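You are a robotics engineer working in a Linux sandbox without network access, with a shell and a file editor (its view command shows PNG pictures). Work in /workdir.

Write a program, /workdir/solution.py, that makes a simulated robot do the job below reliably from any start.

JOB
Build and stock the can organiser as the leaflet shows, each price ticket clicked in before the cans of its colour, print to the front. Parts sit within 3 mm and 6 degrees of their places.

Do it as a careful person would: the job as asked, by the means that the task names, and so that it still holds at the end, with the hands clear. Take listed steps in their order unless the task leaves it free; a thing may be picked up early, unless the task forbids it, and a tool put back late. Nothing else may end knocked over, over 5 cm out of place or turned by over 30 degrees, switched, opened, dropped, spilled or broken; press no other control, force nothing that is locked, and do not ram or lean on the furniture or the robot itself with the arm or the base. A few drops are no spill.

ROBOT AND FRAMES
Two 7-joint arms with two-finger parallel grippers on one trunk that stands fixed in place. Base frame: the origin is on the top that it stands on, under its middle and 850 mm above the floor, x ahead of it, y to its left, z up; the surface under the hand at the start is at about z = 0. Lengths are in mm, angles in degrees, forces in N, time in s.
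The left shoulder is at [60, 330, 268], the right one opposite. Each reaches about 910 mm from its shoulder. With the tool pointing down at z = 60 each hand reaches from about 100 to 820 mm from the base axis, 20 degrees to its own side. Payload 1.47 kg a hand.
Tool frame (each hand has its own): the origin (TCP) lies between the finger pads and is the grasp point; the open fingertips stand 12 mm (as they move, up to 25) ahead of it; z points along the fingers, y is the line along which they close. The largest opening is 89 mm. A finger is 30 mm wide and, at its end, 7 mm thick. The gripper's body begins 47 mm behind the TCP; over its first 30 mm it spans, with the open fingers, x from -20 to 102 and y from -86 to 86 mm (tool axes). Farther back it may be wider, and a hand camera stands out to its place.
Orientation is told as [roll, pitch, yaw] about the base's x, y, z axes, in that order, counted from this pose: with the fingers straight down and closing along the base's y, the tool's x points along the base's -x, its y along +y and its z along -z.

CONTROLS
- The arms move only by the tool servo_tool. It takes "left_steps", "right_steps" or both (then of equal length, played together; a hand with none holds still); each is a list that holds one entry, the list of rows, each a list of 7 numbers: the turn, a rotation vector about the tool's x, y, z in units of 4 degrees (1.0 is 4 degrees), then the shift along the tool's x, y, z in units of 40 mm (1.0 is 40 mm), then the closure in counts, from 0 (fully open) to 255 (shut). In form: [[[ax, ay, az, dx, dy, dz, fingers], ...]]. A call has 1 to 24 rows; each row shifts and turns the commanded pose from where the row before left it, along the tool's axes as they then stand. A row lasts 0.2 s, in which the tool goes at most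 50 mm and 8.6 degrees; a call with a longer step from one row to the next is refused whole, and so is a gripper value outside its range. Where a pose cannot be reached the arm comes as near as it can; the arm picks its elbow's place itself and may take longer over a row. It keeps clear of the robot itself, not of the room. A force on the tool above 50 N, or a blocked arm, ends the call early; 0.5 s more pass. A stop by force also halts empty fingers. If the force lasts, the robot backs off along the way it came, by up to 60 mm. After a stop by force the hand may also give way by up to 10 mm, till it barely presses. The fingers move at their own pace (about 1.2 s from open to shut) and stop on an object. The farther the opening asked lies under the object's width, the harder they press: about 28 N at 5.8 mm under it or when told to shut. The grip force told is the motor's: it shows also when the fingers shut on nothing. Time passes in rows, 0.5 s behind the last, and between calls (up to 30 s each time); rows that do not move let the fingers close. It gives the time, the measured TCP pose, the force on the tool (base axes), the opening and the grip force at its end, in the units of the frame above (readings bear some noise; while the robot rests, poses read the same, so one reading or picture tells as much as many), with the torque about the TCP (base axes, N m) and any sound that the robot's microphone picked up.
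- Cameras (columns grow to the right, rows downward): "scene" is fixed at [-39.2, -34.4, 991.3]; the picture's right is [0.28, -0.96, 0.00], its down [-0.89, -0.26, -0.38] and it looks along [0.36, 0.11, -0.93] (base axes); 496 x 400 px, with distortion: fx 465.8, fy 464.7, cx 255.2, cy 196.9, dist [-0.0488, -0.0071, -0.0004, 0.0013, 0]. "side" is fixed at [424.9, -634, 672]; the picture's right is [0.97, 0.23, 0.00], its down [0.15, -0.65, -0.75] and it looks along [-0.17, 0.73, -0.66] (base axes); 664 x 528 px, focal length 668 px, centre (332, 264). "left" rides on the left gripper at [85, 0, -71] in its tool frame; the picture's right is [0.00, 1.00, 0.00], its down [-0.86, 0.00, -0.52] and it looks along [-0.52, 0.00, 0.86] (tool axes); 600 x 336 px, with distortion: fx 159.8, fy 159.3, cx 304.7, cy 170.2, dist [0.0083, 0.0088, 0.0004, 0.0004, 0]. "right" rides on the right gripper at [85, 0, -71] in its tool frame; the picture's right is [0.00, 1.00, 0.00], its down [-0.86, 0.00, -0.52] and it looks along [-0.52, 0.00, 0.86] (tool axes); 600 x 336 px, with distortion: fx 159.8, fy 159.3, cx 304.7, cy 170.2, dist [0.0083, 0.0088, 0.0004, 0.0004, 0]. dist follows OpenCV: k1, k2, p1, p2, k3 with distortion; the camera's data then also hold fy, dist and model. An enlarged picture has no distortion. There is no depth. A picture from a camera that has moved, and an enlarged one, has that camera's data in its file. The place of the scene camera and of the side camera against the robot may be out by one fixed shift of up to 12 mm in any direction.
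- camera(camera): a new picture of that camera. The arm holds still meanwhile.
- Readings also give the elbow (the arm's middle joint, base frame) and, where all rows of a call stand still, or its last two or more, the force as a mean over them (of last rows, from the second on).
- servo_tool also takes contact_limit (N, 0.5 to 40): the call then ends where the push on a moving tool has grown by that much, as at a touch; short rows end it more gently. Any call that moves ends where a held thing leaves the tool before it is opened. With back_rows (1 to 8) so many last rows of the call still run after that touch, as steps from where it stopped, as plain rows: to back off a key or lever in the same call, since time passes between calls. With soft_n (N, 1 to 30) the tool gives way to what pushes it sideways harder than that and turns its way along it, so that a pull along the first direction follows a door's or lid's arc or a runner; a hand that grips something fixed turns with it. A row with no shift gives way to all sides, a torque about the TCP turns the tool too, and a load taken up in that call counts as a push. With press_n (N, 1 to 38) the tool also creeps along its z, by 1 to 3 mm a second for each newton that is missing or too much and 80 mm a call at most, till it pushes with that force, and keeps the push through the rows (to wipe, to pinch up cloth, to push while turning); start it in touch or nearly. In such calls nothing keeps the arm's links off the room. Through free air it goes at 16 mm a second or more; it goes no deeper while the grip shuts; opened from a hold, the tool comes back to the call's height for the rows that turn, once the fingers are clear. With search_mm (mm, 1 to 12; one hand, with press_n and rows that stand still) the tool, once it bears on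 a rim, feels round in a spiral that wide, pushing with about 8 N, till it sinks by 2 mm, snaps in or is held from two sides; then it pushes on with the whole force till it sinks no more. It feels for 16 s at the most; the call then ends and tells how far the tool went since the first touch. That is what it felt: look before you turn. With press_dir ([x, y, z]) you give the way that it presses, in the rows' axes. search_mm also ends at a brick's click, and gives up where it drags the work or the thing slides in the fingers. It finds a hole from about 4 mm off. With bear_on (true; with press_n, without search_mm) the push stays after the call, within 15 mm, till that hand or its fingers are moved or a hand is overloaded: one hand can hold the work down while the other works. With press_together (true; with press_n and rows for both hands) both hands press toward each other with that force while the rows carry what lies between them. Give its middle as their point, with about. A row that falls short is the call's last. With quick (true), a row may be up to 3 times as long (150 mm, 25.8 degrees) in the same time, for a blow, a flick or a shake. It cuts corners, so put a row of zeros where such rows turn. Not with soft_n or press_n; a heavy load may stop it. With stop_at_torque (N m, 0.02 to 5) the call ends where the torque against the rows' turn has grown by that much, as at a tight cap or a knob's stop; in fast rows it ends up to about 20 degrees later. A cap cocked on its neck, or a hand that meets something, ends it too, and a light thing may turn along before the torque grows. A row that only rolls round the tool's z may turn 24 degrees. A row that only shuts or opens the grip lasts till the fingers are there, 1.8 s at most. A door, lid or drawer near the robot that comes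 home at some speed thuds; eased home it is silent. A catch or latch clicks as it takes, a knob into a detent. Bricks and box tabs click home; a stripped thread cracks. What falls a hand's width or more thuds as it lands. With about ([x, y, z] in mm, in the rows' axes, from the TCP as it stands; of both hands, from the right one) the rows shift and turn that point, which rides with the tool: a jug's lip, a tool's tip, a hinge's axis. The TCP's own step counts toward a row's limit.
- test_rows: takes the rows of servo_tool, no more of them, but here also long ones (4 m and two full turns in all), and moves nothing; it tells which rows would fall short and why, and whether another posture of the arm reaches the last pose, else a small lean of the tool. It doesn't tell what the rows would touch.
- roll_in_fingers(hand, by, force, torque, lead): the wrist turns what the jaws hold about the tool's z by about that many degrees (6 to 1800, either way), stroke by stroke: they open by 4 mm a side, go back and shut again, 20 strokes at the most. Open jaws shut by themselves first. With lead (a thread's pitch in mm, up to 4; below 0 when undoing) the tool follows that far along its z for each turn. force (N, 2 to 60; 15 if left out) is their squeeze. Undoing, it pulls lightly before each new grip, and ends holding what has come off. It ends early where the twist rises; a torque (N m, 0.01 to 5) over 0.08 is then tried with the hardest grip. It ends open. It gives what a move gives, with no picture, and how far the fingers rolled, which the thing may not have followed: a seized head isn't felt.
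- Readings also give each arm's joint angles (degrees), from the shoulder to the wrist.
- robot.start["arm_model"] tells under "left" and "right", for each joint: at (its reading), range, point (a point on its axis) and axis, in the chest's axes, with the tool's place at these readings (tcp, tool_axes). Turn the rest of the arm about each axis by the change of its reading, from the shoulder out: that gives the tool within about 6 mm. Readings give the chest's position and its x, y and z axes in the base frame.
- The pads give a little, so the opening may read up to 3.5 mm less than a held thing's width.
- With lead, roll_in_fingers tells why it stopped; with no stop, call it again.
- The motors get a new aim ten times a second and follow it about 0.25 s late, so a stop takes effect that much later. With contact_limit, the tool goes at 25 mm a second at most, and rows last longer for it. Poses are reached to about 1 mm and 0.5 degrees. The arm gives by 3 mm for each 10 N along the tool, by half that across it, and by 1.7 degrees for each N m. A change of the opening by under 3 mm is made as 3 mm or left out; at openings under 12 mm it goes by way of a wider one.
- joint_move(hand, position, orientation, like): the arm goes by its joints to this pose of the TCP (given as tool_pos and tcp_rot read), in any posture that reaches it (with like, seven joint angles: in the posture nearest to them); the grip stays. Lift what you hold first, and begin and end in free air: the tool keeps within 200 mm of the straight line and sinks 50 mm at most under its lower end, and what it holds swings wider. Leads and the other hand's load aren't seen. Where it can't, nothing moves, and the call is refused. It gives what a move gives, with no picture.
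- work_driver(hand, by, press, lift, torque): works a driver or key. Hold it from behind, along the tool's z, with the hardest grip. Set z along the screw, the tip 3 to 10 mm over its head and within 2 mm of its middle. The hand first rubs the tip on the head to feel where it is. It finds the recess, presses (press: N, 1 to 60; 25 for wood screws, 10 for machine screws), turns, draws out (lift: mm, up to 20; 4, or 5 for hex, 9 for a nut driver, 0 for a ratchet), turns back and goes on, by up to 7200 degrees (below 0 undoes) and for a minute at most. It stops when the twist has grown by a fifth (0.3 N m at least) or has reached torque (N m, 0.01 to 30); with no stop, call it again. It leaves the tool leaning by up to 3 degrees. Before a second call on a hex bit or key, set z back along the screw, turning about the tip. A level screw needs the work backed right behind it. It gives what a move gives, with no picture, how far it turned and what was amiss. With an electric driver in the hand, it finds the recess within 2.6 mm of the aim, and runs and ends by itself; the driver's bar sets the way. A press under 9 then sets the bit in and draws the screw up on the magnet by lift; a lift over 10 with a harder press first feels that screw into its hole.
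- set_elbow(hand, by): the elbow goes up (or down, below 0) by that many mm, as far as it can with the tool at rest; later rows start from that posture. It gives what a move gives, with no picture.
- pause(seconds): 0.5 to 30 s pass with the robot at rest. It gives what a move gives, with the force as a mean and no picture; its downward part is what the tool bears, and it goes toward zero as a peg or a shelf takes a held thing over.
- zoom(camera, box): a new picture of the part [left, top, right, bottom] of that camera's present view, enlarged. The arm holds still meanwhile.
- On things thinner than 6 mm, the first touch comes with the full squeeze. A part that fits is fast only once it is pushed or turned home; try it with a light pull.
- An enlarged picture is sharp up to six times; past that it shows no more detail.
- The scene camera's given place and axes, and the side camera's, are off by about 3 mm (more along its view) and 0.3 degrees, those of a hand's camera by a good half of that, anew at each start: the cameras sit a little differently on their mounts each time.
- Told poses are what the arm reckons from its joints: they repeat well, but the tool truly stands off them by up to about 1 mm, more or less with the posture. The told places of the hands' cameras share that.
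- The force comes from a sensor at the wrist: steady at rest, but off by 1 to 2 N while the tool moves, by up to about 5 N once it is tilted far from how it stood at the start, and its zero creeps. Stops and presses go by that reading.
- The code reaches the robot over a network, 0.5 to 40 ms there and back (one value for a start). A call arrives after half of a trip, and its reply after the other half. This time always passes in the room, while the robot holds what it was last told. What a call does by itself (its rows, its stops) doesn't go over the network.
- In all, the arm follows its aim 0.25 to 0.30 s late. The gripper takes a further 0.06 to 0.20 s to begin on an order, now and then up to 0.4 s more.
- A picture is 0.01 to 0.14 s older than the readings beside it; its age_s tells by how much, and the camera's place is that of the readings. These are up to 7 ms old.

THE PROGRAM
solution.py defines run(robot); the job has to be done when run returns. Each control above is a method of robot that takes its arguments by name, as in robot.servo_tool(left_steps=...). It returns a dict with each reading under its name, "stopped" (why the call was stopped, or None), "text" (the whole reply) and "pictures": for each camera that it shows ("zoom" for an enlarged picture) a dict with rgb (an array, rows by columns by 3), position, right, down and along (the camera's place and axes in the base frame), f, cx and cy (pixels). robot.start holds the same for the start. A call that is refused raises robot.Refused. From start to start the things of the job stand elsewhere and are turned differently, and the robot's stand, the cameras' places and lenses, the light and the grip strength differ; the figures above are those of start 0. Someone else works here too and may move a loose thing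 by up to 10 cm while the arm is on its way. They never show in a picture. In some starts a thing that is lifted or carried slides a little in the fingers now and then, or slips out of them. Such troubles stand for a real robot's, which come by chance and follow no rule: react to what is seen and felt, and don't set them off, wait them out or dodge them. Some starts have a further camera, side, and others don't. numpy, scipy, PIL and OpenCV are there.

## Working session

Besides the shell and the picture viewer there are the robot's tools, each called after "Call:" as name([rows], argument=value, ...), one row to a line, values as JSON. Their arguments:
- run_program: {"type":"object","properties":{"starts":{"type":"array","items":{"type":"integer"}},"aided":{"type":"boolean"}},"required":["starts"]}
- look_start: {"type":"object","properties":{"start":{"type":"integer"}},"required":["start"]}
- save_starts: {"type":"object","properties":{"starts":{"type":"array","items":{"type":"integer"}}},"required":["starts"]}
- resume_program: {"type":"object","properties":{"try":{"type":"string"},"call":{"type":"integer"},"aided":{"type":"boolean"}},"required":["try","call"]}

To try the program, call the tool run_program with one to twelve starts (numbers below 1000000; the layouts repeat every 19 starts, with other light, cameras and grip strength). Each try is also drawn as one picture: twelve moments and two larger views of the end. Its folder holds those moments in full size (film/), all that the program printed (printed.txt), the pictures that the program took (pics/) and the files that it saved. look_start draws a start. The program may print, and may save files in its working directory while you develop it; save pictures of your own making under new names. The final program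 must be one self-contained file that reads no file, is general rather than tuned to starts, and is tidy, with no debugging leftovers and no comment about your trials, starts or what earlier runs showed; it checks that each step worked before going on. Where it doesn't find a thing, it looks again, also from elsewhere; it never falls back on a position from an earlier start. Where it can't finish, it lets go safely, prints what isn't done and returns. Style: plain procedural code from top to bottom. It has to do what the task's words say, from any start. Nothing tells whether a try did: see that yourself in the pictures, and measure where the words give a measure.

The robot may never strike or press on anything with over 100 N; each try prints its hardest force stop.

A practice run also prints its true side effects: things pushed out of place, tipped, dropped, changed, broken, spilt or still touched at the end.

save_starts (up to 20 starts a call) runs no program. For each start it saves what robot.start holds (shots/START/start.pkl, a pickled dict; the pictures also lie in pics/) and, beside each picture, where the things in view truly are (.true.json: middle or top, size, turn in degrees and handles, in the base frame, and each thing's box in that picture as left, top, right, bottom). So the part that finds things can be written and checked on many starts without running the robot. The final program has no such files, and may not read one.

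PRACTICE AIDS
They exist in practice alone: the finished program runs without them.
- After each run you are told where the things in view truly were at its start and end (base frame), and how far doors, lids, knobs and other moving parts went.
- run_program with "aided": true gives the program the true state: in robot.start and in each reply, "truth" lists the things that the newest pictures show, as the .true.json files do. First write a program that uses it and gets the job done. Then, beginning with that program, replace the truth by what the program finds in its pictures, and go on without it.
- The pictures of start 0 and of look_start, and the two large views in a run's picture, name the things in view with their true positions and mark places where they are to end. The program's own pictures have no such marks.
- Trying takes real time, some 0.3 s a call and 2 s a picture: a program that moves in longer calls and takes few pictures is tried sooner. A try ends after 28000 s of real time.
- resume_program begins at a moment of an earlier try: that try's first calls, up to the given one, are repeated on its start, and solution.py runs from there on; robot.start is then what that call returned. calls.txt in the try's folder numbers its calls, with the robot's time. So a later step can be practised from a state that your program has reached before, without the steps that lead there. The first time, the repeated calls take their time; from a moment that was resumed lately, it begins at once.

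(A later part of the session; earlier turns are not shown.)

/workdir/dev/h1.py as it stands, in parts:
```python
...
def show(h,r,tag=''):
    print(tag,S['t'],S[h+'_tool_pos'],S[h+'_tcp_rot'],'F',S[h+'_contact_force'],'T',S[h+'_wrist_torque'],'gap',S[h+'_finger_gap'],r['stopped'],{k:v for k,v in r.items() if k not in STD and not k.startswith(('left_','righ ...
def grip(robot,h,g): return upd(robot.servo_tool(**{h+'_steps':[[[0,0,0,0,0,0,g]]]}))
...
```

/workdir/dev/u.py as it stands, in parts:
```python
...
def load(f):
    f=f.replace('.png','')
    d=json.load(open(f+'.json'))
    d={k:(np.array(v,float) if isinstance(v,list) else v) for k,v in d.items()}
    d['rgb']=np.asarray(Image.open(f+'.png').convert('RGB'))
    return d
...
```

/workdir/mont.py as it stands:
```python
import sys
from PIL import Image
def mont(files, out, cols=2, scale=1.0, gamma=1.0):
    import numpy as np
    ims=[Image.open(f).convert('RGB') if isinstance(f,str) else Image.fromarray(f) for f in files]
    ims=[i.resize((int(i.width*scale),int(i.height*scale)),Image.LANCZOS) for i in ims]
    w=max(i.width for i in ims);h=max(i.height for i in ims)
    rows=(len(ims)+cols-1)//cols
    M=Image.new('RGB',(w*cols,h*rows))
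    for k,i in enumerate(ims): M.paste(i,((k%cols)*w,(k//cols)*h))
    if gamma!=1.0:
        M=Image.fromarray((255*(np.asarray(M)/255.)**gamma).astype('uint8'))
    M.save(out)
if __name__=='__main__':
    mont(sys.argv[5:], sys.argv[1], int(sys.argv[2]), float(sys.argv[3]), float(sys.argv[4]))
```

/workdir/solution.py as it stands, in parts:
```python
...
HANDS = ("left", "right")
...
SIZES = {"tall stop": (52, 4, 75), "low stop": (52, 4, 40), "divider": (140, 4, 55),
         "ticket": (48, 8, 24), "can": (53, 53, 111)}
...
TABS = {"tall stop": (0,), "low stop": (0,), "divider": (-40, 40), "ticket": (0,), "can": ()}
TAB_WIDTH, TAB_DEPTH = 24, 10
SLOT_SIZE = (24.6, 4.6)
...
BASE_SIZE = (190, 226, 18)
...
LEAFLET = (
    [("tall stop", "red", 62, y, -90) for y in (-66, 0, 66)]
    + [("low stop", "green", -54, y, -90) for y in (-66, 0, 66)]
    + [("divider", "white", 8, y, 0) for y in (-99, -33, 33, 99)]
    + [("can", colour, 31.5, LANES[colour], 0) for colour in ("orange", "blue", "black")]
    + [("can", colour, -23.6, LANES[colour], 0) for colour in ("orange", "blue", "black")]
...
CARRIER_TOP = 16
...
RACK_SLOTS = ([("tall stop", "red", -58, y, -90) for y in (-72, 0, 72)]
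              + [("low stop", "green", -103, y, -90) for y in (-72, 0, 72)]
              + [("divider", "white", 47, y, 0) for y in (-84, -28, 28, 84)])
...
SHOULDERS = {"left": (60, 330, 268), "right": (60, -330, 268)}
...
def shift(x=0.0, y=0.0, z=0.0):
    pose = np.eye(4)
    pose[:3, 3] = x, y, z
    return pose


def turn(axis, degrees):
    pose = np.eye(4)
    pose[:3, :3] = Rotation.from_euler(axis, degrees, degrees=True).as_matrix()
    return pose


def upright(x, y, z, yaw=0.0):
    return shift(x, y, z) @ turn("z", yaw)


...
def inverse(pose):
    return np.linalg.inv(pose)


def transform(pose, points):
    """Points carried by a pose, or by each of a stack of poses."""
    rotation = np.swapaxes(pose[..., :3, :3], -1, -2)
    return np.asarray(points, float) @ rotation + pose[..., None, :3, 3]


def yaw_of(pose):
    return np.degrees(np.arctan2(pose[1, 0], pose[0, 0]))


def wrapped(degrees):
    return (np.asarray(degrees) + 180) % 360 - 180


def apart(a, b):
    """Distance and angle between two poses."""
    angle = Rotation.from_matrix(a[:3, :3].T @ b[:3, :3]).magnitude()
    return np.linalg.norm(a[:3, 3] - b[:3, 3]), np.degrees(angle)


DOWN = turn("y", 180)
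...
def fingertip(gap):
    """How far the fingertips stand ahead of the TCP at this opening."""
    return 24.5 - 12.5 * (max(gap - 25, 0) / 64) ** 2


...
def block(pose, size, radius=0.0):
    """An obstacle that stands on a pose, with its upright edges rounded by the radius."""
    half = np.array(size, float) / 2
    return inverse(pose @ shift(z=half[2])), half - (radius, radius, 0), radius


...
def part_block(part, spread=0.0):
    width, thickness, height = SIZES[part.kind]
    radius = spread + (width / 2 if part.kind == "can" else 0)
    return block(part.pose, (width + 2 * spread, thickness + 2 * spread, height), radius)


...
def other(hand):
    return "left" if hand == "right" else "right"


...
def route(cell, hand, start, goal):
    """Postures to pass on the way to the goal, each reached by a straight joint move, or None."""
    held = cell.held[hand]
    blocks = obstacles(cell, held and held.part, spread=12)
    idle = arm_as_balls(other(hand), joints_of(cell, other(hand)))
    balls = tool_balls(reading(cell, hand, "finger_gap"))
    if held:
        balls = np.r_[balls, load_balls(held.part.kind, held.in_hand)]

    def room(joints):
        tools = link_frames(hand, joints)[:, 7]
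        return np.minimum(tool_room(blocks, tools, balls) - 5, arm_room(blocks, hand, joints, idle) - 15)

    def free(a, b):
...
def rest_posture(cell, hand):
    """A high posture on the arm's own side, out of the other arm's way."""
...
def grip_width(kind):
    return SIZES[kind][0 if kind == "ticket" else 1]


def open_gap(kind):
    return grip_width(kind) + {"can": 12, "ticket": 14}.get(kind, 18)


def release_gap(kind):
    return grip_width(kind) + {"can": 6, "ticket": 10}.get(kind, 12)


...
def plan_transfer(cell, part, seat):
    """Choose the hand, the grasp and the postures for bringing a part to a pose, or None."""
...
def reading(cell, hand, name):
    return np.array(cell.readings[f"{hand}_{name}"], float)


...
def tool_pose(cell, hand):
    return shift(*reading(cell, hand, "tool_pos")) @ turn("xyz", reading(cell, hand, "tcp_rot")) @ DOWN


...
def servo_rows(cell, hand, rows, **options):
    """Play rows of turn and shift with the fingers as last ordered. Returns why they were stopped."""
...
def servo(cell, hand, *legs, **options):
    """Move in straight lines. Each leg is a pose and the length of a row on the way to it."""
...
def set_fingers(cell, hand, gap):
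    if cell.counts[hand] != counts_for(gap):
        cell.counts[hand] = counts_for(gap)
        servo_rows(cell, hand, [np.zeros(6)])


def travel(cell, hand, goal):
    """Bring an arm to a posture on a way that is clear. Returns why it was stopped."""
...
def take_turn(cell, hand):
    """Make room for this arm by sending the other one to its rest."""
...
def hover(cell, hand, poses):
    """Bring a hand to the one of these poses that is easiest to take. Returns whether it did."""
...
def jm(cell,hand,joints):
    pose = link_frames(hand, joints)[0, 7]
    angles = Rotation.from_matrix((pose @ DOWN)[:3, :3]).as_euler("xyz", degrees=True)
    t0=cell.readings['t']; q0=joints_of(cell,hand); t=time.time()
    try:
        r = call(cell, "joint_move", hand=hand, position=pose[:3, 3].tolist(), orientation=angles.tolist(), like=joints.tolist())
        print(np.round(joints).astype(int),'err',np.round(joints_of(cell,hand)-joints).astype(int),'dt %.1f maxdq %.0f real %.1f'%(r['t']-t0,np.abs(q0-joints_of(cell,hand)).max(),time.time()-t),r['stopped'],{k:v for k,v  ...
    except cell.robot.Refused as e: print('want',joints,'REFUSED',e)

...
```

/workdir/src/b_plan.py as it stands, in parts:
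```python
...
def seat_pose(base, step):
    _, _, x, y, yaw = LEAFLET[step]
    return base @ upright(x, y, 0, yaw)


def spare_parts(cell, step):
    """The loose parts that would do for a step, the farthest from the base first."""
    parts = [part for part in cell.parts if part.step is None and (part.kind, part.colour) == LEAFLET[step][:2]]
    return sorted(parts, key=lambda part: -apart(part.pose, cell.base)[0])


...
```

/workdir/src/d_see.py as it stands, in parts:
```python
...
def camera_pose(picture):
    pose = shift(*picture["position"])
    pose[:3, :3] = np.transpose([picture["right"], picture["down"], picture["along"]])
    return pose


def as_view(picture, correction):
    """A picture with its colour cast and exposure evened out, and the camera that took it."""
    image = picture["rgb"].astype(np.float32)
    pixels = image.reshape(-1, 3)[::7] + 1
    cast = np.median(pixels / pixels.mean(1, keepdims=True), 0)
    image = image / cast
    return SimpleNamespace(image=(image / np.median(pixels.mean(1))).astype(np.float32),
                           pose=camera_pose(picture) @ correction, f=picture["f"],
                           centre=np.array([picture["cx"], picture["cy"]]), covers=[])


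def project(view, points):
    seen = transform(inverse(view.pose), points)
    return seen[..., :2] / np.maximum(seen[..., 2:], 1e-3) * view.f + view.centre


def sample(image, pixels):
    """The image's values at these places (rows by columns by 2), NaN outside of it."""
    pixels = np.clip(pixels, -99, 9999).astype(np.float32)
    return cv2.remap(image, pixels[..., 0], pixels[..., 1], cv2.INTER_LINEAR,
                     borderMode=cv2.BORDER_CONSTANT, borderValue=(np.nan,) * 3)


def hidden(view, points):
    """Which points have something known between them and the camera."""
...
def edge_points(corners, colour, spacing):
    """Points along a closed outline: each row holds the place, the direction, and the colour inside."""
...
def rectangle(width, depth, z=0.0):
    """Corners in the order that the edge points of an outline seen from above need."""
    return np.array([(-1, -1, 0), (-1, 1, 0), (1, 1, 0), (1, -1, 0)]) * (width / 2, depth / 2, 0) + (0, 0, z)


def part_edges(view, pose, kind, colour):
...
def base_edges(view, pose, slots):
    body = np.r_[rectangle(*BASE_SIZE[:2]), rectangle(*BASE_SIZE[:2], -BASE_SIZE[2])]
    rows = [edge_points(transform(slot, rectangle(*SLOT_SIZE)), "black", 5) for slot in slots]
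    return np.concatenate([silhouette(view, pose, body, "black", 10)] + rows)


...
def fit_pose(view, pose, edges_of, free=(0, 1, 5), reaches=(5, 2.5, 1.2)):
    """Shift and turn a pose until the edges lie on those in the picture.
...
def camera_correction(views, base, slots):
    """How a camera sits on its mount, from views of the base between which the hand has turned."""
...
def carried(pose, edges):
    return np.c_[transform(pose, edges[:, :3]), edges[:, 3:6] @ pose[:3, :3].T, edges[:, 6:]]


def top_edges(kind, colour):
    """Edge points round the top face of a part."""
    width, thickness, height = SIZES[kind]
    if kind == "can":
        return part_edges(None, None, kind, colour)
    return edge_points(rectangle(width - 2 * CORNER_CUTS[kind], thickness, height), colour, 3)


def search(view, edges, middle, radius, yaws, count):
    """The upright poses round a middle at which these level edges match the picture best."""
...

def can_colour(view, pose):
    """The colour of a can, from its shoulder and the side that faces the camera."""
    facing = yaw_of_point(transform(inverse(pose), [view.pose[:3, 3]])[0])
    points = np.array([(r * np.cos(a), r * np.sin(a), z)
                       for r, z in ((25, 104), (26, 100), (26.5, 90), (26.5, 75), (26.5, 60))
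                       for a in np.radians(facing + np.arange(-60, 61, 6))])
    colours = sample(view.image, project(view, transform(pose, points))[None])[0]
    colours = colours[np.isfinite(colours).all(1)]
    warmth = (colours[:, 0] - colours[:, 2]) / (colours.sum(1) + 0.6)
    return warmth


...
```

```bash
cd /workdir && python3 - <<'E'
p='src/d_see.py'; s=open(p).read()
a=s.index('def can_colour(')
s=s[:a]+'''def surface_colours(view, pose, points, normals):
    """The colours at those points of a body's surface that face the camera."""
    world = transform(pose, points)
    sight = view.pose[:3, 3] - world
    facing = (sight * (normals @ pose[:3, :3].T)).sum(1) > 0.12 * np.linalg.norm(sight, axis=1)
    colours = sample(view.image, project(view, world)[None])[0]
    return colours[facing & np.isfinite(colours).all(1) & ~hidden(view, world)]


def can_colour(view, pose):
    """The colour of a can's shoulder and side, or None if it is none of the three."""
    rings = ((25.3, 103, 0.5), (26.5, 97, 0), (26.5, 88, 0), (26.5, 78, 0), (26.5, 68, 0))
    rows = np.array([(r * np.cos(a), r * np.sin(a), z, np.cos(a), np.sin(a), up)
                     for r, z, up in rings for a in np.radians(np.arange(0, 360, 6))])
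    colours = surface_colours(view, pose, rows[:, :3], rows[:, 3:])
    if len(colours) < 15:
        return None
    warmth = (colours[:, 0] - colours[:, 2]) / (colours.sum(1) + 0.3)
    low, high = np.percentile(warmth, (30, 70))
    view.note = (round(low, 2), round(high, 2), round(np.percentile(colours.mean(1), 30), 2), len(colours))  # DEV
    if high > 0.12:
        return "orange"
    if low < -0.08:
        return "blue"
    return "black" if np.percentile(colours.mean(1), 30) < 0.6 else None


def shows_print(view, pose):
    """Whether the face of a ticket that the camera sees bears the white price label."""
    side = np.sign(transform(inverse(pose), [view.pose[:3, 3]])[0, 1])
    points = np.array([(x, 3.5 * side, z) for x in range(-18, 19, 2) for z in range(8, 25, 2)])
    top = np.array([(x, 0, SIZES["ticket"][2]) for x in range(-18, 19, 2)])
    face = surface_colours(view, pose, points, np.tile((0, side, 0), (len(points), 1)))
    edge = surface_colours(view, pose, top, np.tile((0, 0, 1), (len(top), 1)))
    if len(face) < 30 or len(edge) < 5:
        return None
    view.note = (np.percentile(face.min(1), 70), np.median(edge.min(1)))  # DEV
    return np.percentile(face.min(1), 70) > 1.5 * np.median(edge.min(1))


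def look(cell, camera, pose=None, size=None):
    """An enlarged view that takes in a box standing on a pose, or else all that the camera sees."""
    lens = cell.robot.start["pictures"][camera]
    frame = np.array(lens["rgb"].shape[1::-1])
    low, high = np.zeros(2), frame
    if camera in HANDS:
        call(cell, "pause", seconds=0.5)
    if pose is not None:
        mount = tool_pose(cell, camera) @ cell.mounts[camera] if camera in HANDS else camera_pose(lens)
        sight = SimpleNamespace(pose=mount, f=lens["f"], centre=(lens["cx"], lens["cy"]))
        corners = transform(pose, np.r_[rectangle(*size[:2]), rectangle(*size)])
        pixels = np.clip(project(sight, corners), 0, frame)
        half = max(np.max(np.ptp(pixels, axis=0) / frame), 0.17) * frame / 2
        middle = np.clip((pixels.min(0) + pixels.max(0)) / 2, half, frame - half)
        low, high = middle - half, middle + half
    reply = call(cell, "zoom", camera=camera, box=[int(value) for value in (*low, *high)])
    view = as_view(reply["pictures"]["zoom"], cell.corrections.get(camera, np.eye(4)))
    for hand, held in cell.held.items():
        tool, gap = tool_pose(cell, hand), reading(cell, hand, "finger_gap")
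        view.covers += [block(tool @ shift(0, side * (gap / 2 + 8), -50), (30, 15, 50 + fingertip(gap)))
                        for side in (-1, 1)] + [block(tool @ shift(z=-200), (44, 120, 160))]
        if held:
            held.part.pose = tool @ held.in_hand
    view.covers += [part_block(part, -1) for part in cell.parts]
    return view


def group_edges(view, pose, members):
    """Edge points of several parts, each given with its pose in the frame of the group."""
    return np.concatenate([np.zeros((0, 9))] + [
        carried(local, part_edges(view, pose @ local, part.kind, part.colour)) for part, local in members])


def empty_slots(cell):
    taken = [part.step for part in cell.parts]
    return [seat_pose(np.eye(4), step) @ shift(tab)
            for step, (kind, *_) in enumerate(LEAFLET) if step not in taken for tab in TABS[kind]]


def fit_base(cell, view, pose, reaches=(5, 2.5, 1.2)):
    """Fit the base, with the plates that stand in it."""
    members = [(part, seat_pose(np.eye(4), part.step)) for part in cell.parts
               if part.step is not None and part.kind != "can"]

    def edges_of(trial):
        return np.r_[base_edges(view, trial, empty_slots(cell)), group_edges(view, trial, members)]

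    pose, _ = fit_pose(view, pose, edges_of, reaches=reaches[:2])
    return fit_pose(view, pose, edges_of, free=(0, 1, 2, 5), reaches=reaches[1:])


def fit_parts(view, pose, parts, free=(0, 1, 5), reaches=(5, 2.5, 1.2)):
    """Fit parts that keep their places to each other. Returns the move that does it, and the share."""
    members = [(part, inverse(pose) @ part.pose) for part in parts]
    fitted, share = fit_pose(view, pose, lambda trial: group_edges(view, trial, members), free, reaches)
    return fitted @ inverse(pose), share
'''
open(p,'w').write(s)
E
cat > src/e_job.py <<'E'


# ---------------------------------------------------------------------------------------------
# Finding the things

def new_part(kind, colour, pose):
    return SimpleNamespace(kind=kind, colour=colour, pose=pose, step=None)


def move_base(cell, pose):
    """Note a new pose of the base, and of all that stands in it."""
    for part in cell.parts:
        if part.step is not None:
            part.pose = pose @ inverse(cell.base) @ part.pose
    cell.base = pose


def views_over(cell, point, size, height=330):
    """Views from above of a place, one after the other, each from elsewhere."""
    for hand in sorted(HANDS, key=lambda name: np.linalg.norm(point - SHOULDERS[name])):
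        for yaws in ((0, 30, -30), (180, 150, -150), (90, -90)):
            poses = [upright(*point[:2], height, yaw) @ shift(x) @ DOWN for yaw in yaws for x in (30, 0, 70)]
            if hover(cell, hand, poses):
                yield look(cell, hand, shift(*point), size)


def find_rack(cell):
    """Find the rack with the plates. It also tells where the furniture stands."""
    slots = [(kind, colour, upright(x, y, 0, yaw)) for kind, colour, x, y, yaw in RACK_SLOTS]
    edges = np.concatenate([carried(slot, top_edges(kind, colour)) for kind, colour, slot in slots])
    middle = np.array([330, 380, CARRIER_TOP])
    for camera, size in (("right", (420, 600, 60)), ("left", (420, 600, 60)), ("scene", (420, 600, 60))):
        view = look(cell, camera, shift(*middle), size)
        for pose, score in search(view, edges, middle, 200, np.arange(-12, 13, 2), 2):
            parts = [new_part(kind, colour, pose @ slot) for kind, colour, slot in slots]
            view.covers += [part_block(part, -1) for part in parts]
            move, share = fit_parts(view, pose, parts)
            del view.covers[-len(parts):]
            log(cell, "rack", camera, move @ pose, score, share)  # DEV
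            if share > 0.5:
                cell.parts += [new_part(part.kind, part.colour, move @ part.pose) for part in parts]
                cell.anchor = (move @ pose)[:3, 3] * (1, 1, 0)
                return
    raise RuntimeError("the rack with the plates was not found")


def spot_base(cell, view, middle, radius):
    """Look for the base in one view, however it is turned. Returns whether it was there."""
    slots = [edge_points(transform(slot, rectangle(*SLOT_SIZE)), "black", 4) for slot in empty_slots(cell)]
    tops = [carried(seat_pose(np.eye(4), part.step), top_edges(part.kind, part.colour))
            for part in cell.parts if part.step is not None]
    edges = np.concatenate([edge_points(rectangle(*BASE_SIZE[:2]), "black", 8)] + slots + tops)
    fits = [fit_base(cell, view, pose) for pose, _ in search(view, edges, middle, radius, np.arange(0, 360, 2), 3)]
    pose, share = max(fits, key=lambda fit: fit[1])
    log(cell, "base spotted", pose, [fit[1] for fit in fits])  # DEV
    if share > 0.55:
        move_base(cell, pose)
    return share > 0.55


def find_base(cell):
    middle = cell.anchor + (-20, -250, BASE_SIZE[2]) if cell.base is None else cell.base[:3, 3]
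    if cell.base is None and spot_base(cell, look(cell, "right", shift(*middle), (380, 380, 0)), middle, 150):
        return
    if not any(spot_base(cell, view, middle, 170) for view in views_over(cell, middle, (380, 380, 0))):
        raise RuntimeError("the base was not found")


def calibrate(cell, hand):
    """Learn how a hand's camera sits on its mount, from two views of the base."""
    views, yaws = [], np.arange(0, 360, 30)
    for _ in range(4):
        x, y = cell.base[:2, 3]
        if not hover(cell, hand, [upright(x, y, 200, yaw) @ shift(out) @ DOWN for yaw in yaws for out in (20, -20)]):
            break
        view = look(cell, hand, cell.base, (*BASE_SIZE[:2], 0))
        pose, share = fit_base(cell, view, cell.base, (9, 3, 1.2))
        log(cell, "calibration view", hand, pose, share)  # DEV
        if share < 0.6 or views and apart(pose, cell.base)[0] > 8:
            views = []
            find_base(cell)
            continue
        move_base(cell, pose)
        views.append(view)
        if len(views) == 2:
            cell.corrections[hand] = camera_correction(views, cell.base, empty_slots(cell))
            log(cell, "correction", cell.corrections[hand][:3, 3], apart(np.eye(4), cell.corrections[hand])[1])  # DEV
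            return
        now = yaw_of(tool_pose(cell, hand) @ DOWN)
        yaws = [yaw for yaw in range(0, 360, 30) if abs(wrapped(yaw - now)) > 110]


def spot_cans(cell, view, middle, radius):
    """The cans that stand loose round a place in one view."""
    rims = [new_part("can", None, pose) for pose, score in
            search(view, top_edges("can", None), middle, radius, [0], 12) if score > 0.3]
    found = []
    for can in rims:
        move, share = fit_parts(view, can.pose, [can], free=(0, 1), reaches=(3, 1.5))
        can.pose = move @ can.pose
        if share > 0.55 and all(apart(can.pose, known.pose)[0] > 48 for known in found):
            found.append(can)
            can.share = share  # DEV
    view.covers += [part_block(can, -5) for can in found]
    for can in found:
        can.colour = can_colour(view, can.pose)
        log(cell, "  can", can.pose, can.colour, can.share, getattr(view, "note", None))  # DEV
    return [can for can in found if can.colour]


def spot_ticket(cell, view, colour, middle, radius):
    fits = []
    for pose, _ in search(view, top_edges("ticket", colour), middle, radius, np.arange(-180, 0, 4), 4):
        ticket = new_part("ticket", colour, pose)
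        move, share = fit_parts(view, pose, [ticket], reaches=(3, 1.5))
        fits.append((share, new_part("ticket", colour, move @ pose)))
    share, ticket = max(fits, key=lambda fit: fit[0])
    log(cell, "  ticket", colour, ticket.pose, [fit[0] for fit in fits])  # DEV
    return [ticket] if share > 0.55 else []


def find_stock(cell):
    """Find the cans and tickets that are still to be put in."""
    cell.parts = [part for part in cell.parts if part.step is not None or part.kind not in ("can", "ticket")]
    middle = cell.anchor + (-15, -514, CARRIER_TOP)
    for view in views_over(cell, middle, (330, 330, 111)):
        missing = [step[:2] for step in LEAFLET]
        for part in cell.parts:
            missing.remove((part.kind, part.colour))
        for can in spot_cans(cell, view, middle, 220):
            if ("can", can.colour) in missing and all(apart(can.pose, part.pose)[0] > 30 for part in cell.parts):
                missing.remove(("can", can.colour))
                cell.parts.append(can)
        for colour in [colour for kind, colour in missing if kind == "ticket"]:
            cell.parts += spot_ticket(cell, view, colour, middle - (90, 0, 0), 130)
        if len(cell.parts) == len(LEAFLET):
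            return
    raise RuntimeError("not all cans and tickets were found")


def survey(cell):
    raised = cell.aim["right"].copy()
    raised[[0, 2], 3] = 380, 370
    servo(cell, "right", (raised, 45))
    find_rack(cell)
    cell.rest = {hand: rest_posture(cell, hand) for hand in HANDS}
    find_base(cell)
    calibrate(cell, "right")
    find_stock(cell)
    calibrate(cell, "left")


# ---------------------------------------------------------------------------------------------
# Handling one part

def holds(cell, hand, kind):
    return abs(reading(cell, hand, "finger_gap") - grip_width(kind) + 0.5) < (2.5 if grip_width(kind) < 9 else 5)


def come_down(cell, hand, goal, clear, beyond):
    """Come straight down to a pose, feeling the way at the end. Returns how far above it that ended."""
    height = max(cell.aim[hand][2, 3] - goal[2, 3], clear)
    if not servo(cell, hand, (shift(z=height) @ goal, 20), (shift(z=clear) @ goal, 35)):
        log(cell, "   off", tool_pose(cell, hand)[:3, 3] - cell.aim[hand][:3, 3], verbose=True)  # DEV
        servo(cell, hand, (shift(z=-beyond) @ goal, 4), contact_limit=7)
    return tool_pose(cell, hand)[2, 3] - goal[2, 3]


def rise(cell, hand, height):
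    start = cell.aim[hand]
    return servo(cell, hand, (shift(z=14) @ start, 7), (shift(z=height) @ start, 35))


def press_down(cell, hand, rows, **options):
    down = tool_pose(cell, hand)[:3, :3].T @ (0, 0, -1)
    servo_rows(cell, hand, np.zeros((rows, 6)), press_dir=down.tolist(), **options)
    cell.aim[hand] = tool_pose(cell, hand)
    log(cell, "   pressed", options, cell.aim[hand][:3, 3], reading(cell, hand, "contact_force"), heard(cell))  # DEV


def see_part(cell, hand, part):
    """Measure a loose part afresh from above. Returns whether it is still about where it was."""
    width, _, height = SIZES[part.kind]
    view = look(cell, hand, part.pose, (width + 50, 150 if "stop" in part.kind else 90, height))
    group = [item for item in cell.parts if item.step is None and item.kind not in ("can", "ticket")]
    if part in group:
        move, share = fit_parts(view, part.pose, group, free=(0, 1, 2, 5))
        if share > 0.5:
            for item in group:
                item.pose = move @ item.pose
    move, share = fit_parts(view, part.pose, [part], free=(0, 1) if part.kind == "can" else (0, 1, 5))
    log(cell, "  seen", move @ part.pose, "moved", apart(move @ part.pose, part.pose), share, truth(cell, part))  # DEV
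    if share < 0.55:
        return False
    part.pose = move @ part.pose
    if part.kind == "can":
        log(cell, "  colour", can_colour(view, part.pose), view.note, verbose=True)  # DEV
    if part.kind == "ticket":
        log(cell, "  print", shows_print(view, part.pose), getattr(view, "note", None))  # DEV
    return True


def see_base(cell, hand, seat):
    """Measure the base afresh from above a place on it. Returns the view, or None if it has gone."""
    view = look(cell, hand, cell.base, (*BASE_SIZE[:2], 60))
    pose, share = fit_base(cell, view, cell.base)
    log(cell, "  base", pose, "moved", apart(pose, cell.base), share, verbose=share > 0.6)  # DEV
    if share < 0.45:
        return None
    move_base(cell, pose)
    return view


def see_load(cell, hand):
    """Measure how the held part sits in the fingers."""
    held, tool = cell.held[hand], tool_pose(cell, hand)
    width, thickness, height = SIZES[held.part.kind]
    view = look(cell, hand, tool @ held.in_hand @ shift(z=-15), (width + 20, thickness + 20, height + 25))
    move, share = fit_parts(view, tool, [held.part], free=(0, 2, 4))
    slip = inverse(tool) @ move @ tool
    log(cell, "  load", slip[:3, 3], np.degrees(slip[0, 2]), share, truth(cell, held.part))  # DEV


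def pick(cell, part, plan):
    """Take hold of a part. Returns whether the fingers have it."""
    hand = plan.hand
    take_turn(cell, hand)
    set_fingers(cell, hand, open_gap(part.kind))
    stopped = travel(cell, hand, plan.pick)
    if stopped:
        raise RuntimeError(f"the {hand} arm was stopped: {stopped}")
    if not see_part(cell, hand, part):
        raise RuntimeError("part not seen")
    above = come_down(cell, hand, part.pose @ plan.grasp, 36, 0)
    if above > 3:
        raise RuntimeError(f"the fingers met something {above}")
    set_fingers(cell, hand, 0)
    log(cell, "  grip", reading(cell, hand, "finger_gap"), reading(cell, hand, "contact_force"), verbose=True)  # DEV
    if not holds(cell, hand, part.kind):
        raise RuntimeError("nothing gripped")
    cell.held[hand] = SimpleNamespace(part=part, in_hand=inverse(plan.grasp))
    return True


def let_go(cell, hand, height):
    kind = cell.held[hand].part.kind
    set_fingers(cell, hand, release_gap(kind))
    cell.held[hand] = None
    rise(cell, hand, height)


def put(cell, part, step, plan):
    hand = plan.hand
    stopped = rise(cell, hand, plan.height) or travel(cell, hand, plan.put)
    if stopped or not holds(cell, hand, part.kind):
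        log(cell, cell.readings["text"])  # DEV
        look(cell, hand)  # DEV
        look(cell, "scene", cell.base, (500, 700, 0))  # DEV
        raise RuntimeError(f"stopped or lost: {stopped}")
    if not see_base(cell, hand, seat_pose(cell.base, step)):
        raise RuntimeError("base not seen")
    see_load(cell, hand)
    seat = seat_pose(cell.base, step) @ turn("z", plan.spin)
    goal = seat @ inverse(cell.held[hand].in_hand)
    above = come_down(cell, hand, goal, 118 if part.kind == "can" else TAB_DEPTH + 10, 3)
    log(cell, "  down", above, reading(cell, hand, "contact_force"), heard(cell))  # DEV
    if part.kind != "can" and above > 7:
        press_down(cell, hand, 2, press_n=12, search_mm=4)
    if part.kind == "ticket":
        for force in (12, 20, 30):
            press_down(cell, hand, 6, press_n=force)
    log(cell, "  seated", tool_pose(cell, hand)[:3, 3] - goal[:3, 3], verbose=True)  # DEV
    part.pose, part.step = seat, step
    let_go(cell, hand, plan.height)
    view = see_base(cell, hand, seat)
    move, share = fit_parts(view, part.pose, [part], free=(0, 1) if part.kind == "can" else (0, 1, 2, 5))
    log(cell, "  check", (inverse(cell.base) @ move @ part.pose)[:3, 3] - (*LEAFLET[step][2:4], 0), share)  # DEV


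def do_step(cell, step):
    seat = seat_pose(cell.base, step)
    for cell.margin in MARGINS:
        for part in spare_parts(cell, step):
            plan = plan_transfer(cell, part, seat)
            if plan:
                log(cell, step, part.kind, part.colour, plan.hand, "lean", plan.lean, "spin", plan.spin, "cost", plan.cost)  # DEV
                pick(cell, part, plan)
                put(cell, part, step, plan)
                return
    raise RuntimeError("no plan")


def run(robot):
    cell = SimpleNamespace(robot=robot, readings=dict(robot.start), parts=[], base=None, anchor=None,
                           margin=MARGINS[0], active="right", corrections={},
                           held=dict.fromkeys(HANDS), counts=dict.fromkeys(HANDS, 0))
    cell.aim = {hand: tool_pose(cell, hand) for hand in HANDS}
    cell.mounts = {hand: inverse(cell.aim[hand]) @ camera_pose(robot.start["pictures"][hand]) for hand in HANDS}
    try:
        survey(cell)
        for step in range(len(LEAFLET)):
            do_step(cell, step)
    except RuntimeError as trouble:
        print("Not done:", trouble)
    log(cell, "end")  # DEV
E
cat > src/z_dev.py <<'E'


import time as _time
_T0 = _time.time()
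def _fmt(x):
    if isinstance(x, np.ndarray) and x.shape == (4, 4):
        return "<%.1f %.1f %.1f|%.1f>" % (*x[:3, 3], yaw_of(x))
    if isinstance(x, np.ndarray) and x.ndim == 0: x = float(x)
    if isinstance(x, (np.ndarray, list, tuple)):
        return "(" + " ".join(_fmt(v) for v in x) + ")"
    if isinstance(x, (float, np.floating)):
        return ("%.2f" if abs(x) < 1 else "%.1f") % x
    return str(x)
def log(cell, *items, verbose=False):
    with open("log.txt", "a") as f:
        f.write("%5.0f #%d %s%s\n" % (cell.readings["t"], _N[0], "~" if verbose else "", " ".join(_fmt(x) for x in items)))
def heard(cell):
    return {k: v for k, v in cell.readings.items() if "sound" in k or "heard" in k}
def truth(cell, part):
    things = cell.readings.get("truth")
    if not things: return ""
    things = things["things"] if isinstance(things, dict) else things
    c = transform(part.pose, [(0, 0, (SIZES[part.kind][2] - (0 if part.kind == "can" else TAB_DEPTH)) / 2)])[0]
    t = min(things, key=lambda t: np.linalg.norm(t["centre"] - c))
    return "true %s d%s yaw %s tilt %s" % (t["name"][:8], _fmt(t["centre"] - c), t.get("yaw"), t.get("tilt"))
_N = [0]
_call = call
def call(cell, control, **arguments):
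    reply = _call(cell, control, **arguments)
    _N[0] += 1
    with open("replies.txt", "a") as f:
        f.write("#%d %s %s\n%s\n" % (_N[0], control, str(arguments)[:300], reply["text"][:1500]))
    if reply["stopped"] and "contact_limit" not in arguments: log(cell, "STOP", control, reply["stopped"])
    return reply
E
cat > build.sh <<'E'
#!/bin/bash
# build.sh [final]
cd /workdir
if [ "$1" = final ]; then cat src/[a-e]_*.py | grep -v '# DEV$' > solution.py
else cat src/[a-e]_*.py src/z_dev.py > solution.py; fi
python3 -c "import ast;ast.parse(open('solution.py').read())" && wc -l solution.py
E
chmod +x build.sh; ./build.sh; python3 -m pyflakes solution.py 2>&1 | head
```

```text
1281 solution.py
python3.13: No module named pyflakes
```

Call:
run_program(starts=[0], aided=true)

```text
start 0: the program crashed; ended at 74 s after 55 calls; force stops 0; side effects: none; picture: runs/014_start0/film.png
truly, at the start (base frame, mm): organiser base middle [287.0, 57.0, 9.0], turned -89.0 degrees; lane divider middle [355.0, 391.0, 39.0], turned 0.0 degrees; lane divider middle [355.0, 335.0, 39.0], turned 0.0 degrees; lane divider middle [355.0, 279.0, 39.0], turned 0.0 degrees; lane divider middle [355.0, 223.0, 39.0], turned 0.0 degrees; low stop middle [205.0, 379.0, 31.0], turned -90.0 degrees; low stop middle [205.0, 307.0, 31.0], turned -90.0 degrees; low stop middle [205.0, 235.0, 31.0], turned -90.0 degrees; tall stop middle [250.0, 379.0, 49.0], turned -90.0 degrees; tall stop middle [250.0, 307.0, 49.0], turned -90.0 degrees; tall stop middle [250.0, 235.0, 49.0], turned -90.0 degrees; stout can middle [285.0, -274.0, 72.0], turned 4.0 degrees; stout can middle [375.0, -124.0, 72.0], turned -21.0 degrees; pale ale can middle [276.0, -130.0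, 72.0], turned 29.0 degrees; pale ale can middle [380.0, -196.0, 72.0], turned 4.0 degrees; pilsner can middle [280.0, -202.0, 72.0], turned 54.0 degrees
truly, at the end (base frame, mm): organiser base middle [287.0, 57.0, 9.0], turned -89.0 degrees; lane divider middle [355.0, 391.0, 39.0], turned 0.0 degrees; lane divider middle [355.0, 335.0, 39.0], turned 0.0 degrees; lane divider middle [355.0, 279.0, 39.0], turned 0.0 degrees; lane divider middle [355.0, 223.0, 39.0], turned 0.0 degrees; low stop middle [205.0, 379.0, 31.0], turned -90.0 degrees; low stop middle [205.0, 307.0, 31.0], turned -90.0 degrees; low stop middle [205.0, 235.0, 31.0], turned -90.0 degrees; tall stop middle [250.0, 379.0, 49.0], turned -90.0 degrees; tall stop middle [250.0, 307.0, 49.0], turned -90.0 degrees; tall stop middle [250.0, 235.0, 49.0], turned -90.0 degrees; stout can middle [285.0, -274.0, 72.0], turned 4.0 degrees; stout can middle [375.0, -124.0, 72.0], turned -21.0 degrees; pale ale can middle [276.0, -130.0, 72.0], turned 29.0 degrees; pale ale can middle [380.0, -196.0, 72.0], turned 4.0 degrees; pilsner can middle [280.0, -202.0, 72.0], turned 54.0 degrees
Traceback (most recent call last):
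  File "solution.py", line 1244, in run
    do_step(cell, step)
    ~~~~~~~^^^^^^^^^^^^
  File "solution.py", line 1229, in do_step
    pick(cell, part, plan)
    ~~~~^^^^^^^^^^^^^^^^^^
  File "solution.py", line 1174, in pick
    if not see_part(cell, hand, part):
           ~~~~~~~~^^^^^^^^^^^^^^^^^^
  File "solution.py", line 1128, in see_part
    if part in group:
       ^^^^^^^^^^^^^
ValueError: The truth value of an array with more than one element is ambiguous. Use a.any() or a.all()
```

```bash
cd /workdir && sed -i 's/    if part in group:/    if part.kind not in ("can", "ticket"):/' src/e_job.py && ./build.sh && cat runs/014_start0/log.txt; wc -l src/*; grep -A12 "^#8 " runs/014_start0/replies.txt | cut -c1-400
```

```text
1281 solution.py
    2 #3 rack right <308.5 306.3 16.0|-0.1> 0.56 0.78
    4 #5 base spotted <286.8 56.8 17.5|0.5> (0.82 0.63 0.59)
   14 #11 calibration view right <286.8 56.4 17.7|0.4> 0.90
   19 #14 calibration view right <286.0 58.0 17.7|0.4> 0.96
   19 #14 correction (0.97 0.19 0.29) 0.06
   24 #18   can <279.0 -201.9 16.0|0.0> blue 0.62 (-0.17 -0.11 0.62 64)
   24 #18   can <275.8 -130.4 16.0|0.0> orange 0.67 (0.09 0.21 0.54 52)
   24 #18   ticket blue <195.4 -134.9 16.0|-85.2> (0.92 0.79 0.31 0.50)
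   24 #18   ticket orange <204.2 -279.1 16.0|-86.8> (1.0 0.00 0.50 0.62)
   24 #18   ticket black <212.3 -278.7 16.0|-86.3> (0.73 0.50 0.46 0.29)
   29 #21   can <280.5 -201.2 16.0|0.0> blue 0.83 (-0.09 -0.06 0.33 48)
   29 #21   can <380.1 -195.8 16.0|0.0> orange 0.83 (0.05 0.25 0.47 40)
   29 #21   can <375.7 -124.1 16.0|0.0> black 0.85 (-0.00 0.05 0.41 36)
   29 #21   can <384.6 -267.4 16.0|0.0> blue 0.58 (-0.18 -0.08 0.46 86)
   33 #24   can <280.5 -201.9 16.0|0.0> blue 0.67 (-0.13 -0.06 0.40 36)
   33 #24   can <379.8 -196.4 16.0|0.0> orange 0.83 (0.19 0.29 0.44 43)
   33 #24   can <275.9 -130.4 16.0|0.0> None 0.77 (0.19 0.29 0.44 43)
   33 #24   can <375.4 -124.6 16.0|0.0> black 0.62 (0.03 0.05 0.35 33)
   33 #24   can <384.3 -268.2 16.0|0.0> blue 0.62 (-0.20 -0.11 0.37 56)
   33 #24   can <249.7 -352.4 16.0|0.0> None 0.73 (-0.01 -0.00 1.3 108)
   42 #31   can <279.6 -201.4 16.0|0.0> blue 0.71 (-0.15 -0.12 0.71 20)
   42 #31   can <275.2 -129.5 16.0|0.0> orange 0.77 (0.11 0.18 0.61 36)
   42 #31   can <378.9 -194.9 16.0|0.0> orange 0.65 (0.22 0.33 0.46 53)
   49 #35   can <280.8 -203.0 16.0|0.0> blue 0.88 (-0.12 -0.05 0.29 54)
   49 #35   can <380.1 -197.1 16.0|0.0> None 0.81 (-0.12 -0.05 0.29 54)
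   49 #35   can <285.0 -274.4 16.0|0.0> black 0.77 (-0.02 0.00 0.32 76)
   49 #35   can <384.1 -269.1 16.0|0.0> None 0.96 (-0.02 0.00 0.32 76)
   49 #35   can <375.3 -125.7 16.0|0.0> black 0.67 (0.01 0.10 0.19 53)
   54 #40 calibration view left <286.9 56.6 16.8|0.3> 0.83
   59 #44 calibration view left <285.4 57.7 17.8|0.3> 0.92
   59 #44 correction (-0.79 -0.68 0.38) 0.33
   59 #44 0 tall stop red right lean 15 spin 0.00 cost 9.5
  333 src/a_model.py
  196 src/b_plan.py
  107 src/c_move.py
  306 src/d_see.py
  305 src/e_job.py
   34 src/z_dev.py
 1281 total
#8 joint_move {'hand': 'right', 'position': [361.1032193826645, -6.996887374195726, 287.4971674940547], 'orientation': [0.2596625049928152, 0.07657939766142342, 14.796563673090603], 'like': [41.266043419295244, -7.21065463921782, 5.290472442201709, 114.98587821029774, 0.9711406409078762, 72.1254012603955, -148.57
t: 12.1
left_tool_pos: [477.5, 158.1, 452.0]
left_tcp_rot: [-7.5, 2.9, 24.7]
left_contact_force: [0.1, 0.4, 0.0]
left_wrist_torque: [-0.05, 0.01, 0.0]
left_finger_gap: 88.7
left_finger_force: 0.0
left_joint angles: [80.7, -7.0, -56.9, 84.9, 1.3, 95.1, -131.1]
left_elbow: [102.2, 343.9, 561.9]
right_tool_pos: [361.1, -7.1, 287.5]
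right_tcp_rot: [0.5, 0.1, 14.9]
right_contact_force: [-0.1, -0.2, 0.0]
```

```bash
cd /workdir && python3 mont.py v/a.png 2 1.0 0.7 runs/014_start0/pics/018_zoom.png runs/014_start0/pics/021_zoom.png runs/014_start0/pics/024_zoom.png runs/014_start0/pics/035_zoom.png
```

```text
Traceback (most recent call last):
  File "/workdir/mont.py", line 15, in <module>
    mont(sys.argv[5:], sys.argv[1], int(sys.argv[2]), float(sys.argv[3]), float(sys.argv[4]))
    ~~~~^^^^^^^^^^^^^^^^^^^^^^^^^^^^^^^^^^^^^^^^^^^^^^^^^^^^^^^^^^^^^^^^^^^^^^^^^^^^^^^^^^^^^
  File "/workdir/mont.py", line 5, in mont
    ims=[Image.open(f).convert('RGB') if isinstance(f,str) else Image.fromarray(f) for f in files]
         ~~~~~~~~~~^^^
FileNotFoundError: [Errno 2] No such file or directory: 'runs/014_start0/pics/018_zoom.png'
```

View /workdir/v/a.png

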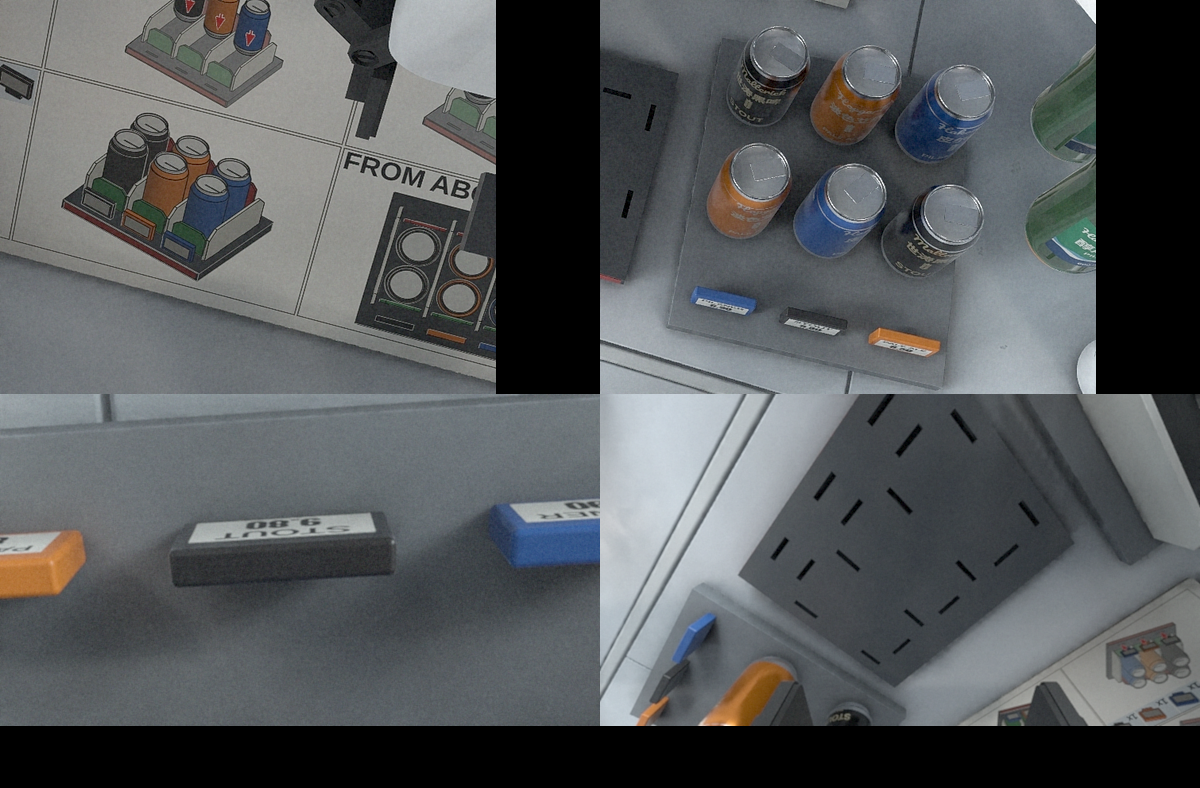

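```bash
cd /workdir && ls runs/014_start0/pics | grep png | tr '\n' ' '; sed -n 1,22p runs/014_start0/calls.txt | tr '\n' ';'
```

```text
000_left.png 000_right.png 000_scene.png 000_side.png 003_zoom.png 005_zoom.png 013_zoom.png 017_zoom.png 021_zoom.png 025_zoom.png 028_zoom.png 037_zoom.png 042_zoom.png 048_zoom.png 053_zoom.png 066_zoom.png 1 1.4 s servo_tool;2 2.4 s pause;3 2.4 s zoom;4 4.2 s pause;5 4.3 s zoom;6 8.3 s joint_move;7 9.8 s joint_move;8 12.1 s joint_move;9 13.1 s joint_move;10 14.1 s pause;11 14.2 s zoom;12 18.3 s joint_move;13 19.4 s pause;14 19.4 s zoom;15 21.4 s joint_move;16 23.0 s joint_move;17 24.0 s pause;18 24.1 s zoom;19 28.4 s joint_move;20 29.4 s pause;21 29.4 s zoom;22 31.8 s joint_move;
```

```bash
cd /workdir && cat >> src/z_dev.py <<'E'
import pickle as _pickle, copy as _copy, sys as _sys
_V = []
_look = look
def look(cell, camera, pose=None, size=None):
    view = _look(cell, camera, pose, size)
    state = _copy.deepcopy({k: v for k, v in vars(cell).items() if k not in ("robot", "readings")})
    state["readings"] = {k: v for k, v in cell.readings.items() if k != "pictures"}
    _V.append(dict(state=state, camera=camera, why=_sys._getframe(1).f_code.co_name, covers=list(view.covers)))
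    with open("views.pkl", "ab") as f: _pickle.dump(_V[-1], f)
    return view
E
sed -i 's/"%5.0f #%d %s%s\\n" % (cell.readings\["t"\], _N\[0\], /"%4.0f #%d v%d %s%s\\n" % (cell.readings["t"], _N[0], len(_V) - 1, /' src/z_dev.py
cat > dev/rp.py <<'E'
import sys,json,glob,pickle,time,os
import numpy as np
sys.path.insert(0,'/workdir')
exec(''.join(open(f).read() for f in sorted(glob.glob('/workdir/src/[a-e]_*.py'))))
_d=open('/workdir/src/z_dev.py').read()
exec(_d[:_d.index('def log(')]+_d[_d.index('def heard('):_d.index('_N = [0]')])
QUIET=[False]
def log(cell,*items,verbose=False):
    if not QUIET[0]: print(' '.join(_fmt(x) for x in items))
from dev.u import load,SH
from mont import mont
np.set_printoptions(suppress=True,precision=2,linewidth=200)
def files(run): return sorted(glob.glob(f'/workdir/runs/{run}/pics/*_zoom.png'),key=lambda f:int(os.path.basename(f).split('_')[0]))
def records(run):
    out=[]
    with open(f'/workdir/runs/{run}/views.pkl','rb') as f:
        while True:
            try: out.append(pickle.load(f))
            except EOFError: return out
def V(f,corr=np.eye(4)):
    p=load(f); v=as_view(p,corr); v.rgb=p['rgb']; return v
def replay(run,k,recs=None):
    r=(recs or records(run))[k]; cell=SimpleNamespace(**r['state'])
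    v=V(files(run)[k],cell.corrections.get(r['camera'],np.eye(4))); v.covers=list(r['covers']); v.why=r['why']; v.camera=r['camera']
    return cell,v
def draw(view,items,zoom=1,gamma=.7):
    im=cv2.resize((255*(view.rgb/255.)**gamma).astype('u1'),None,fx=zoom,fy=zoom,interpolation=cv2.INTER_CUBIC)
    for pts,col in items:
        for u,v in project(view,pts):
            if abs(u)<5000 and abs(v)<5000: cv2.circle(im,(int(((u+.5)*zoom-.5)*16),int(((v+.5)*zoom-.5)*16)),12,col,-1,cv2.LINE_AA,4)
    return im
def outline(view,part): return transform(part.pose,part_edges(view,part.pose,part.kind,part.colour)[:,:3])
E
cat > zm.py <<'E'
import sys,glob,os
from mont import mont
run=sys.argv[1]; fs=sorted(glob.glob(f'/workdir/runs/{run}/pics/*_zoom.png'),key=lambda f:int(os.path.basename(f).split('_')[0]))
mont([fs[int(k)] for k in sys.argv[4:]],'/workdir/v/a.png',int(sys.argv[2]),float(sys.argv[3]),0.7)
E
python3 zm.py 014_start0 2 1.0 4 5 6 8
```

```text
(no output)
```

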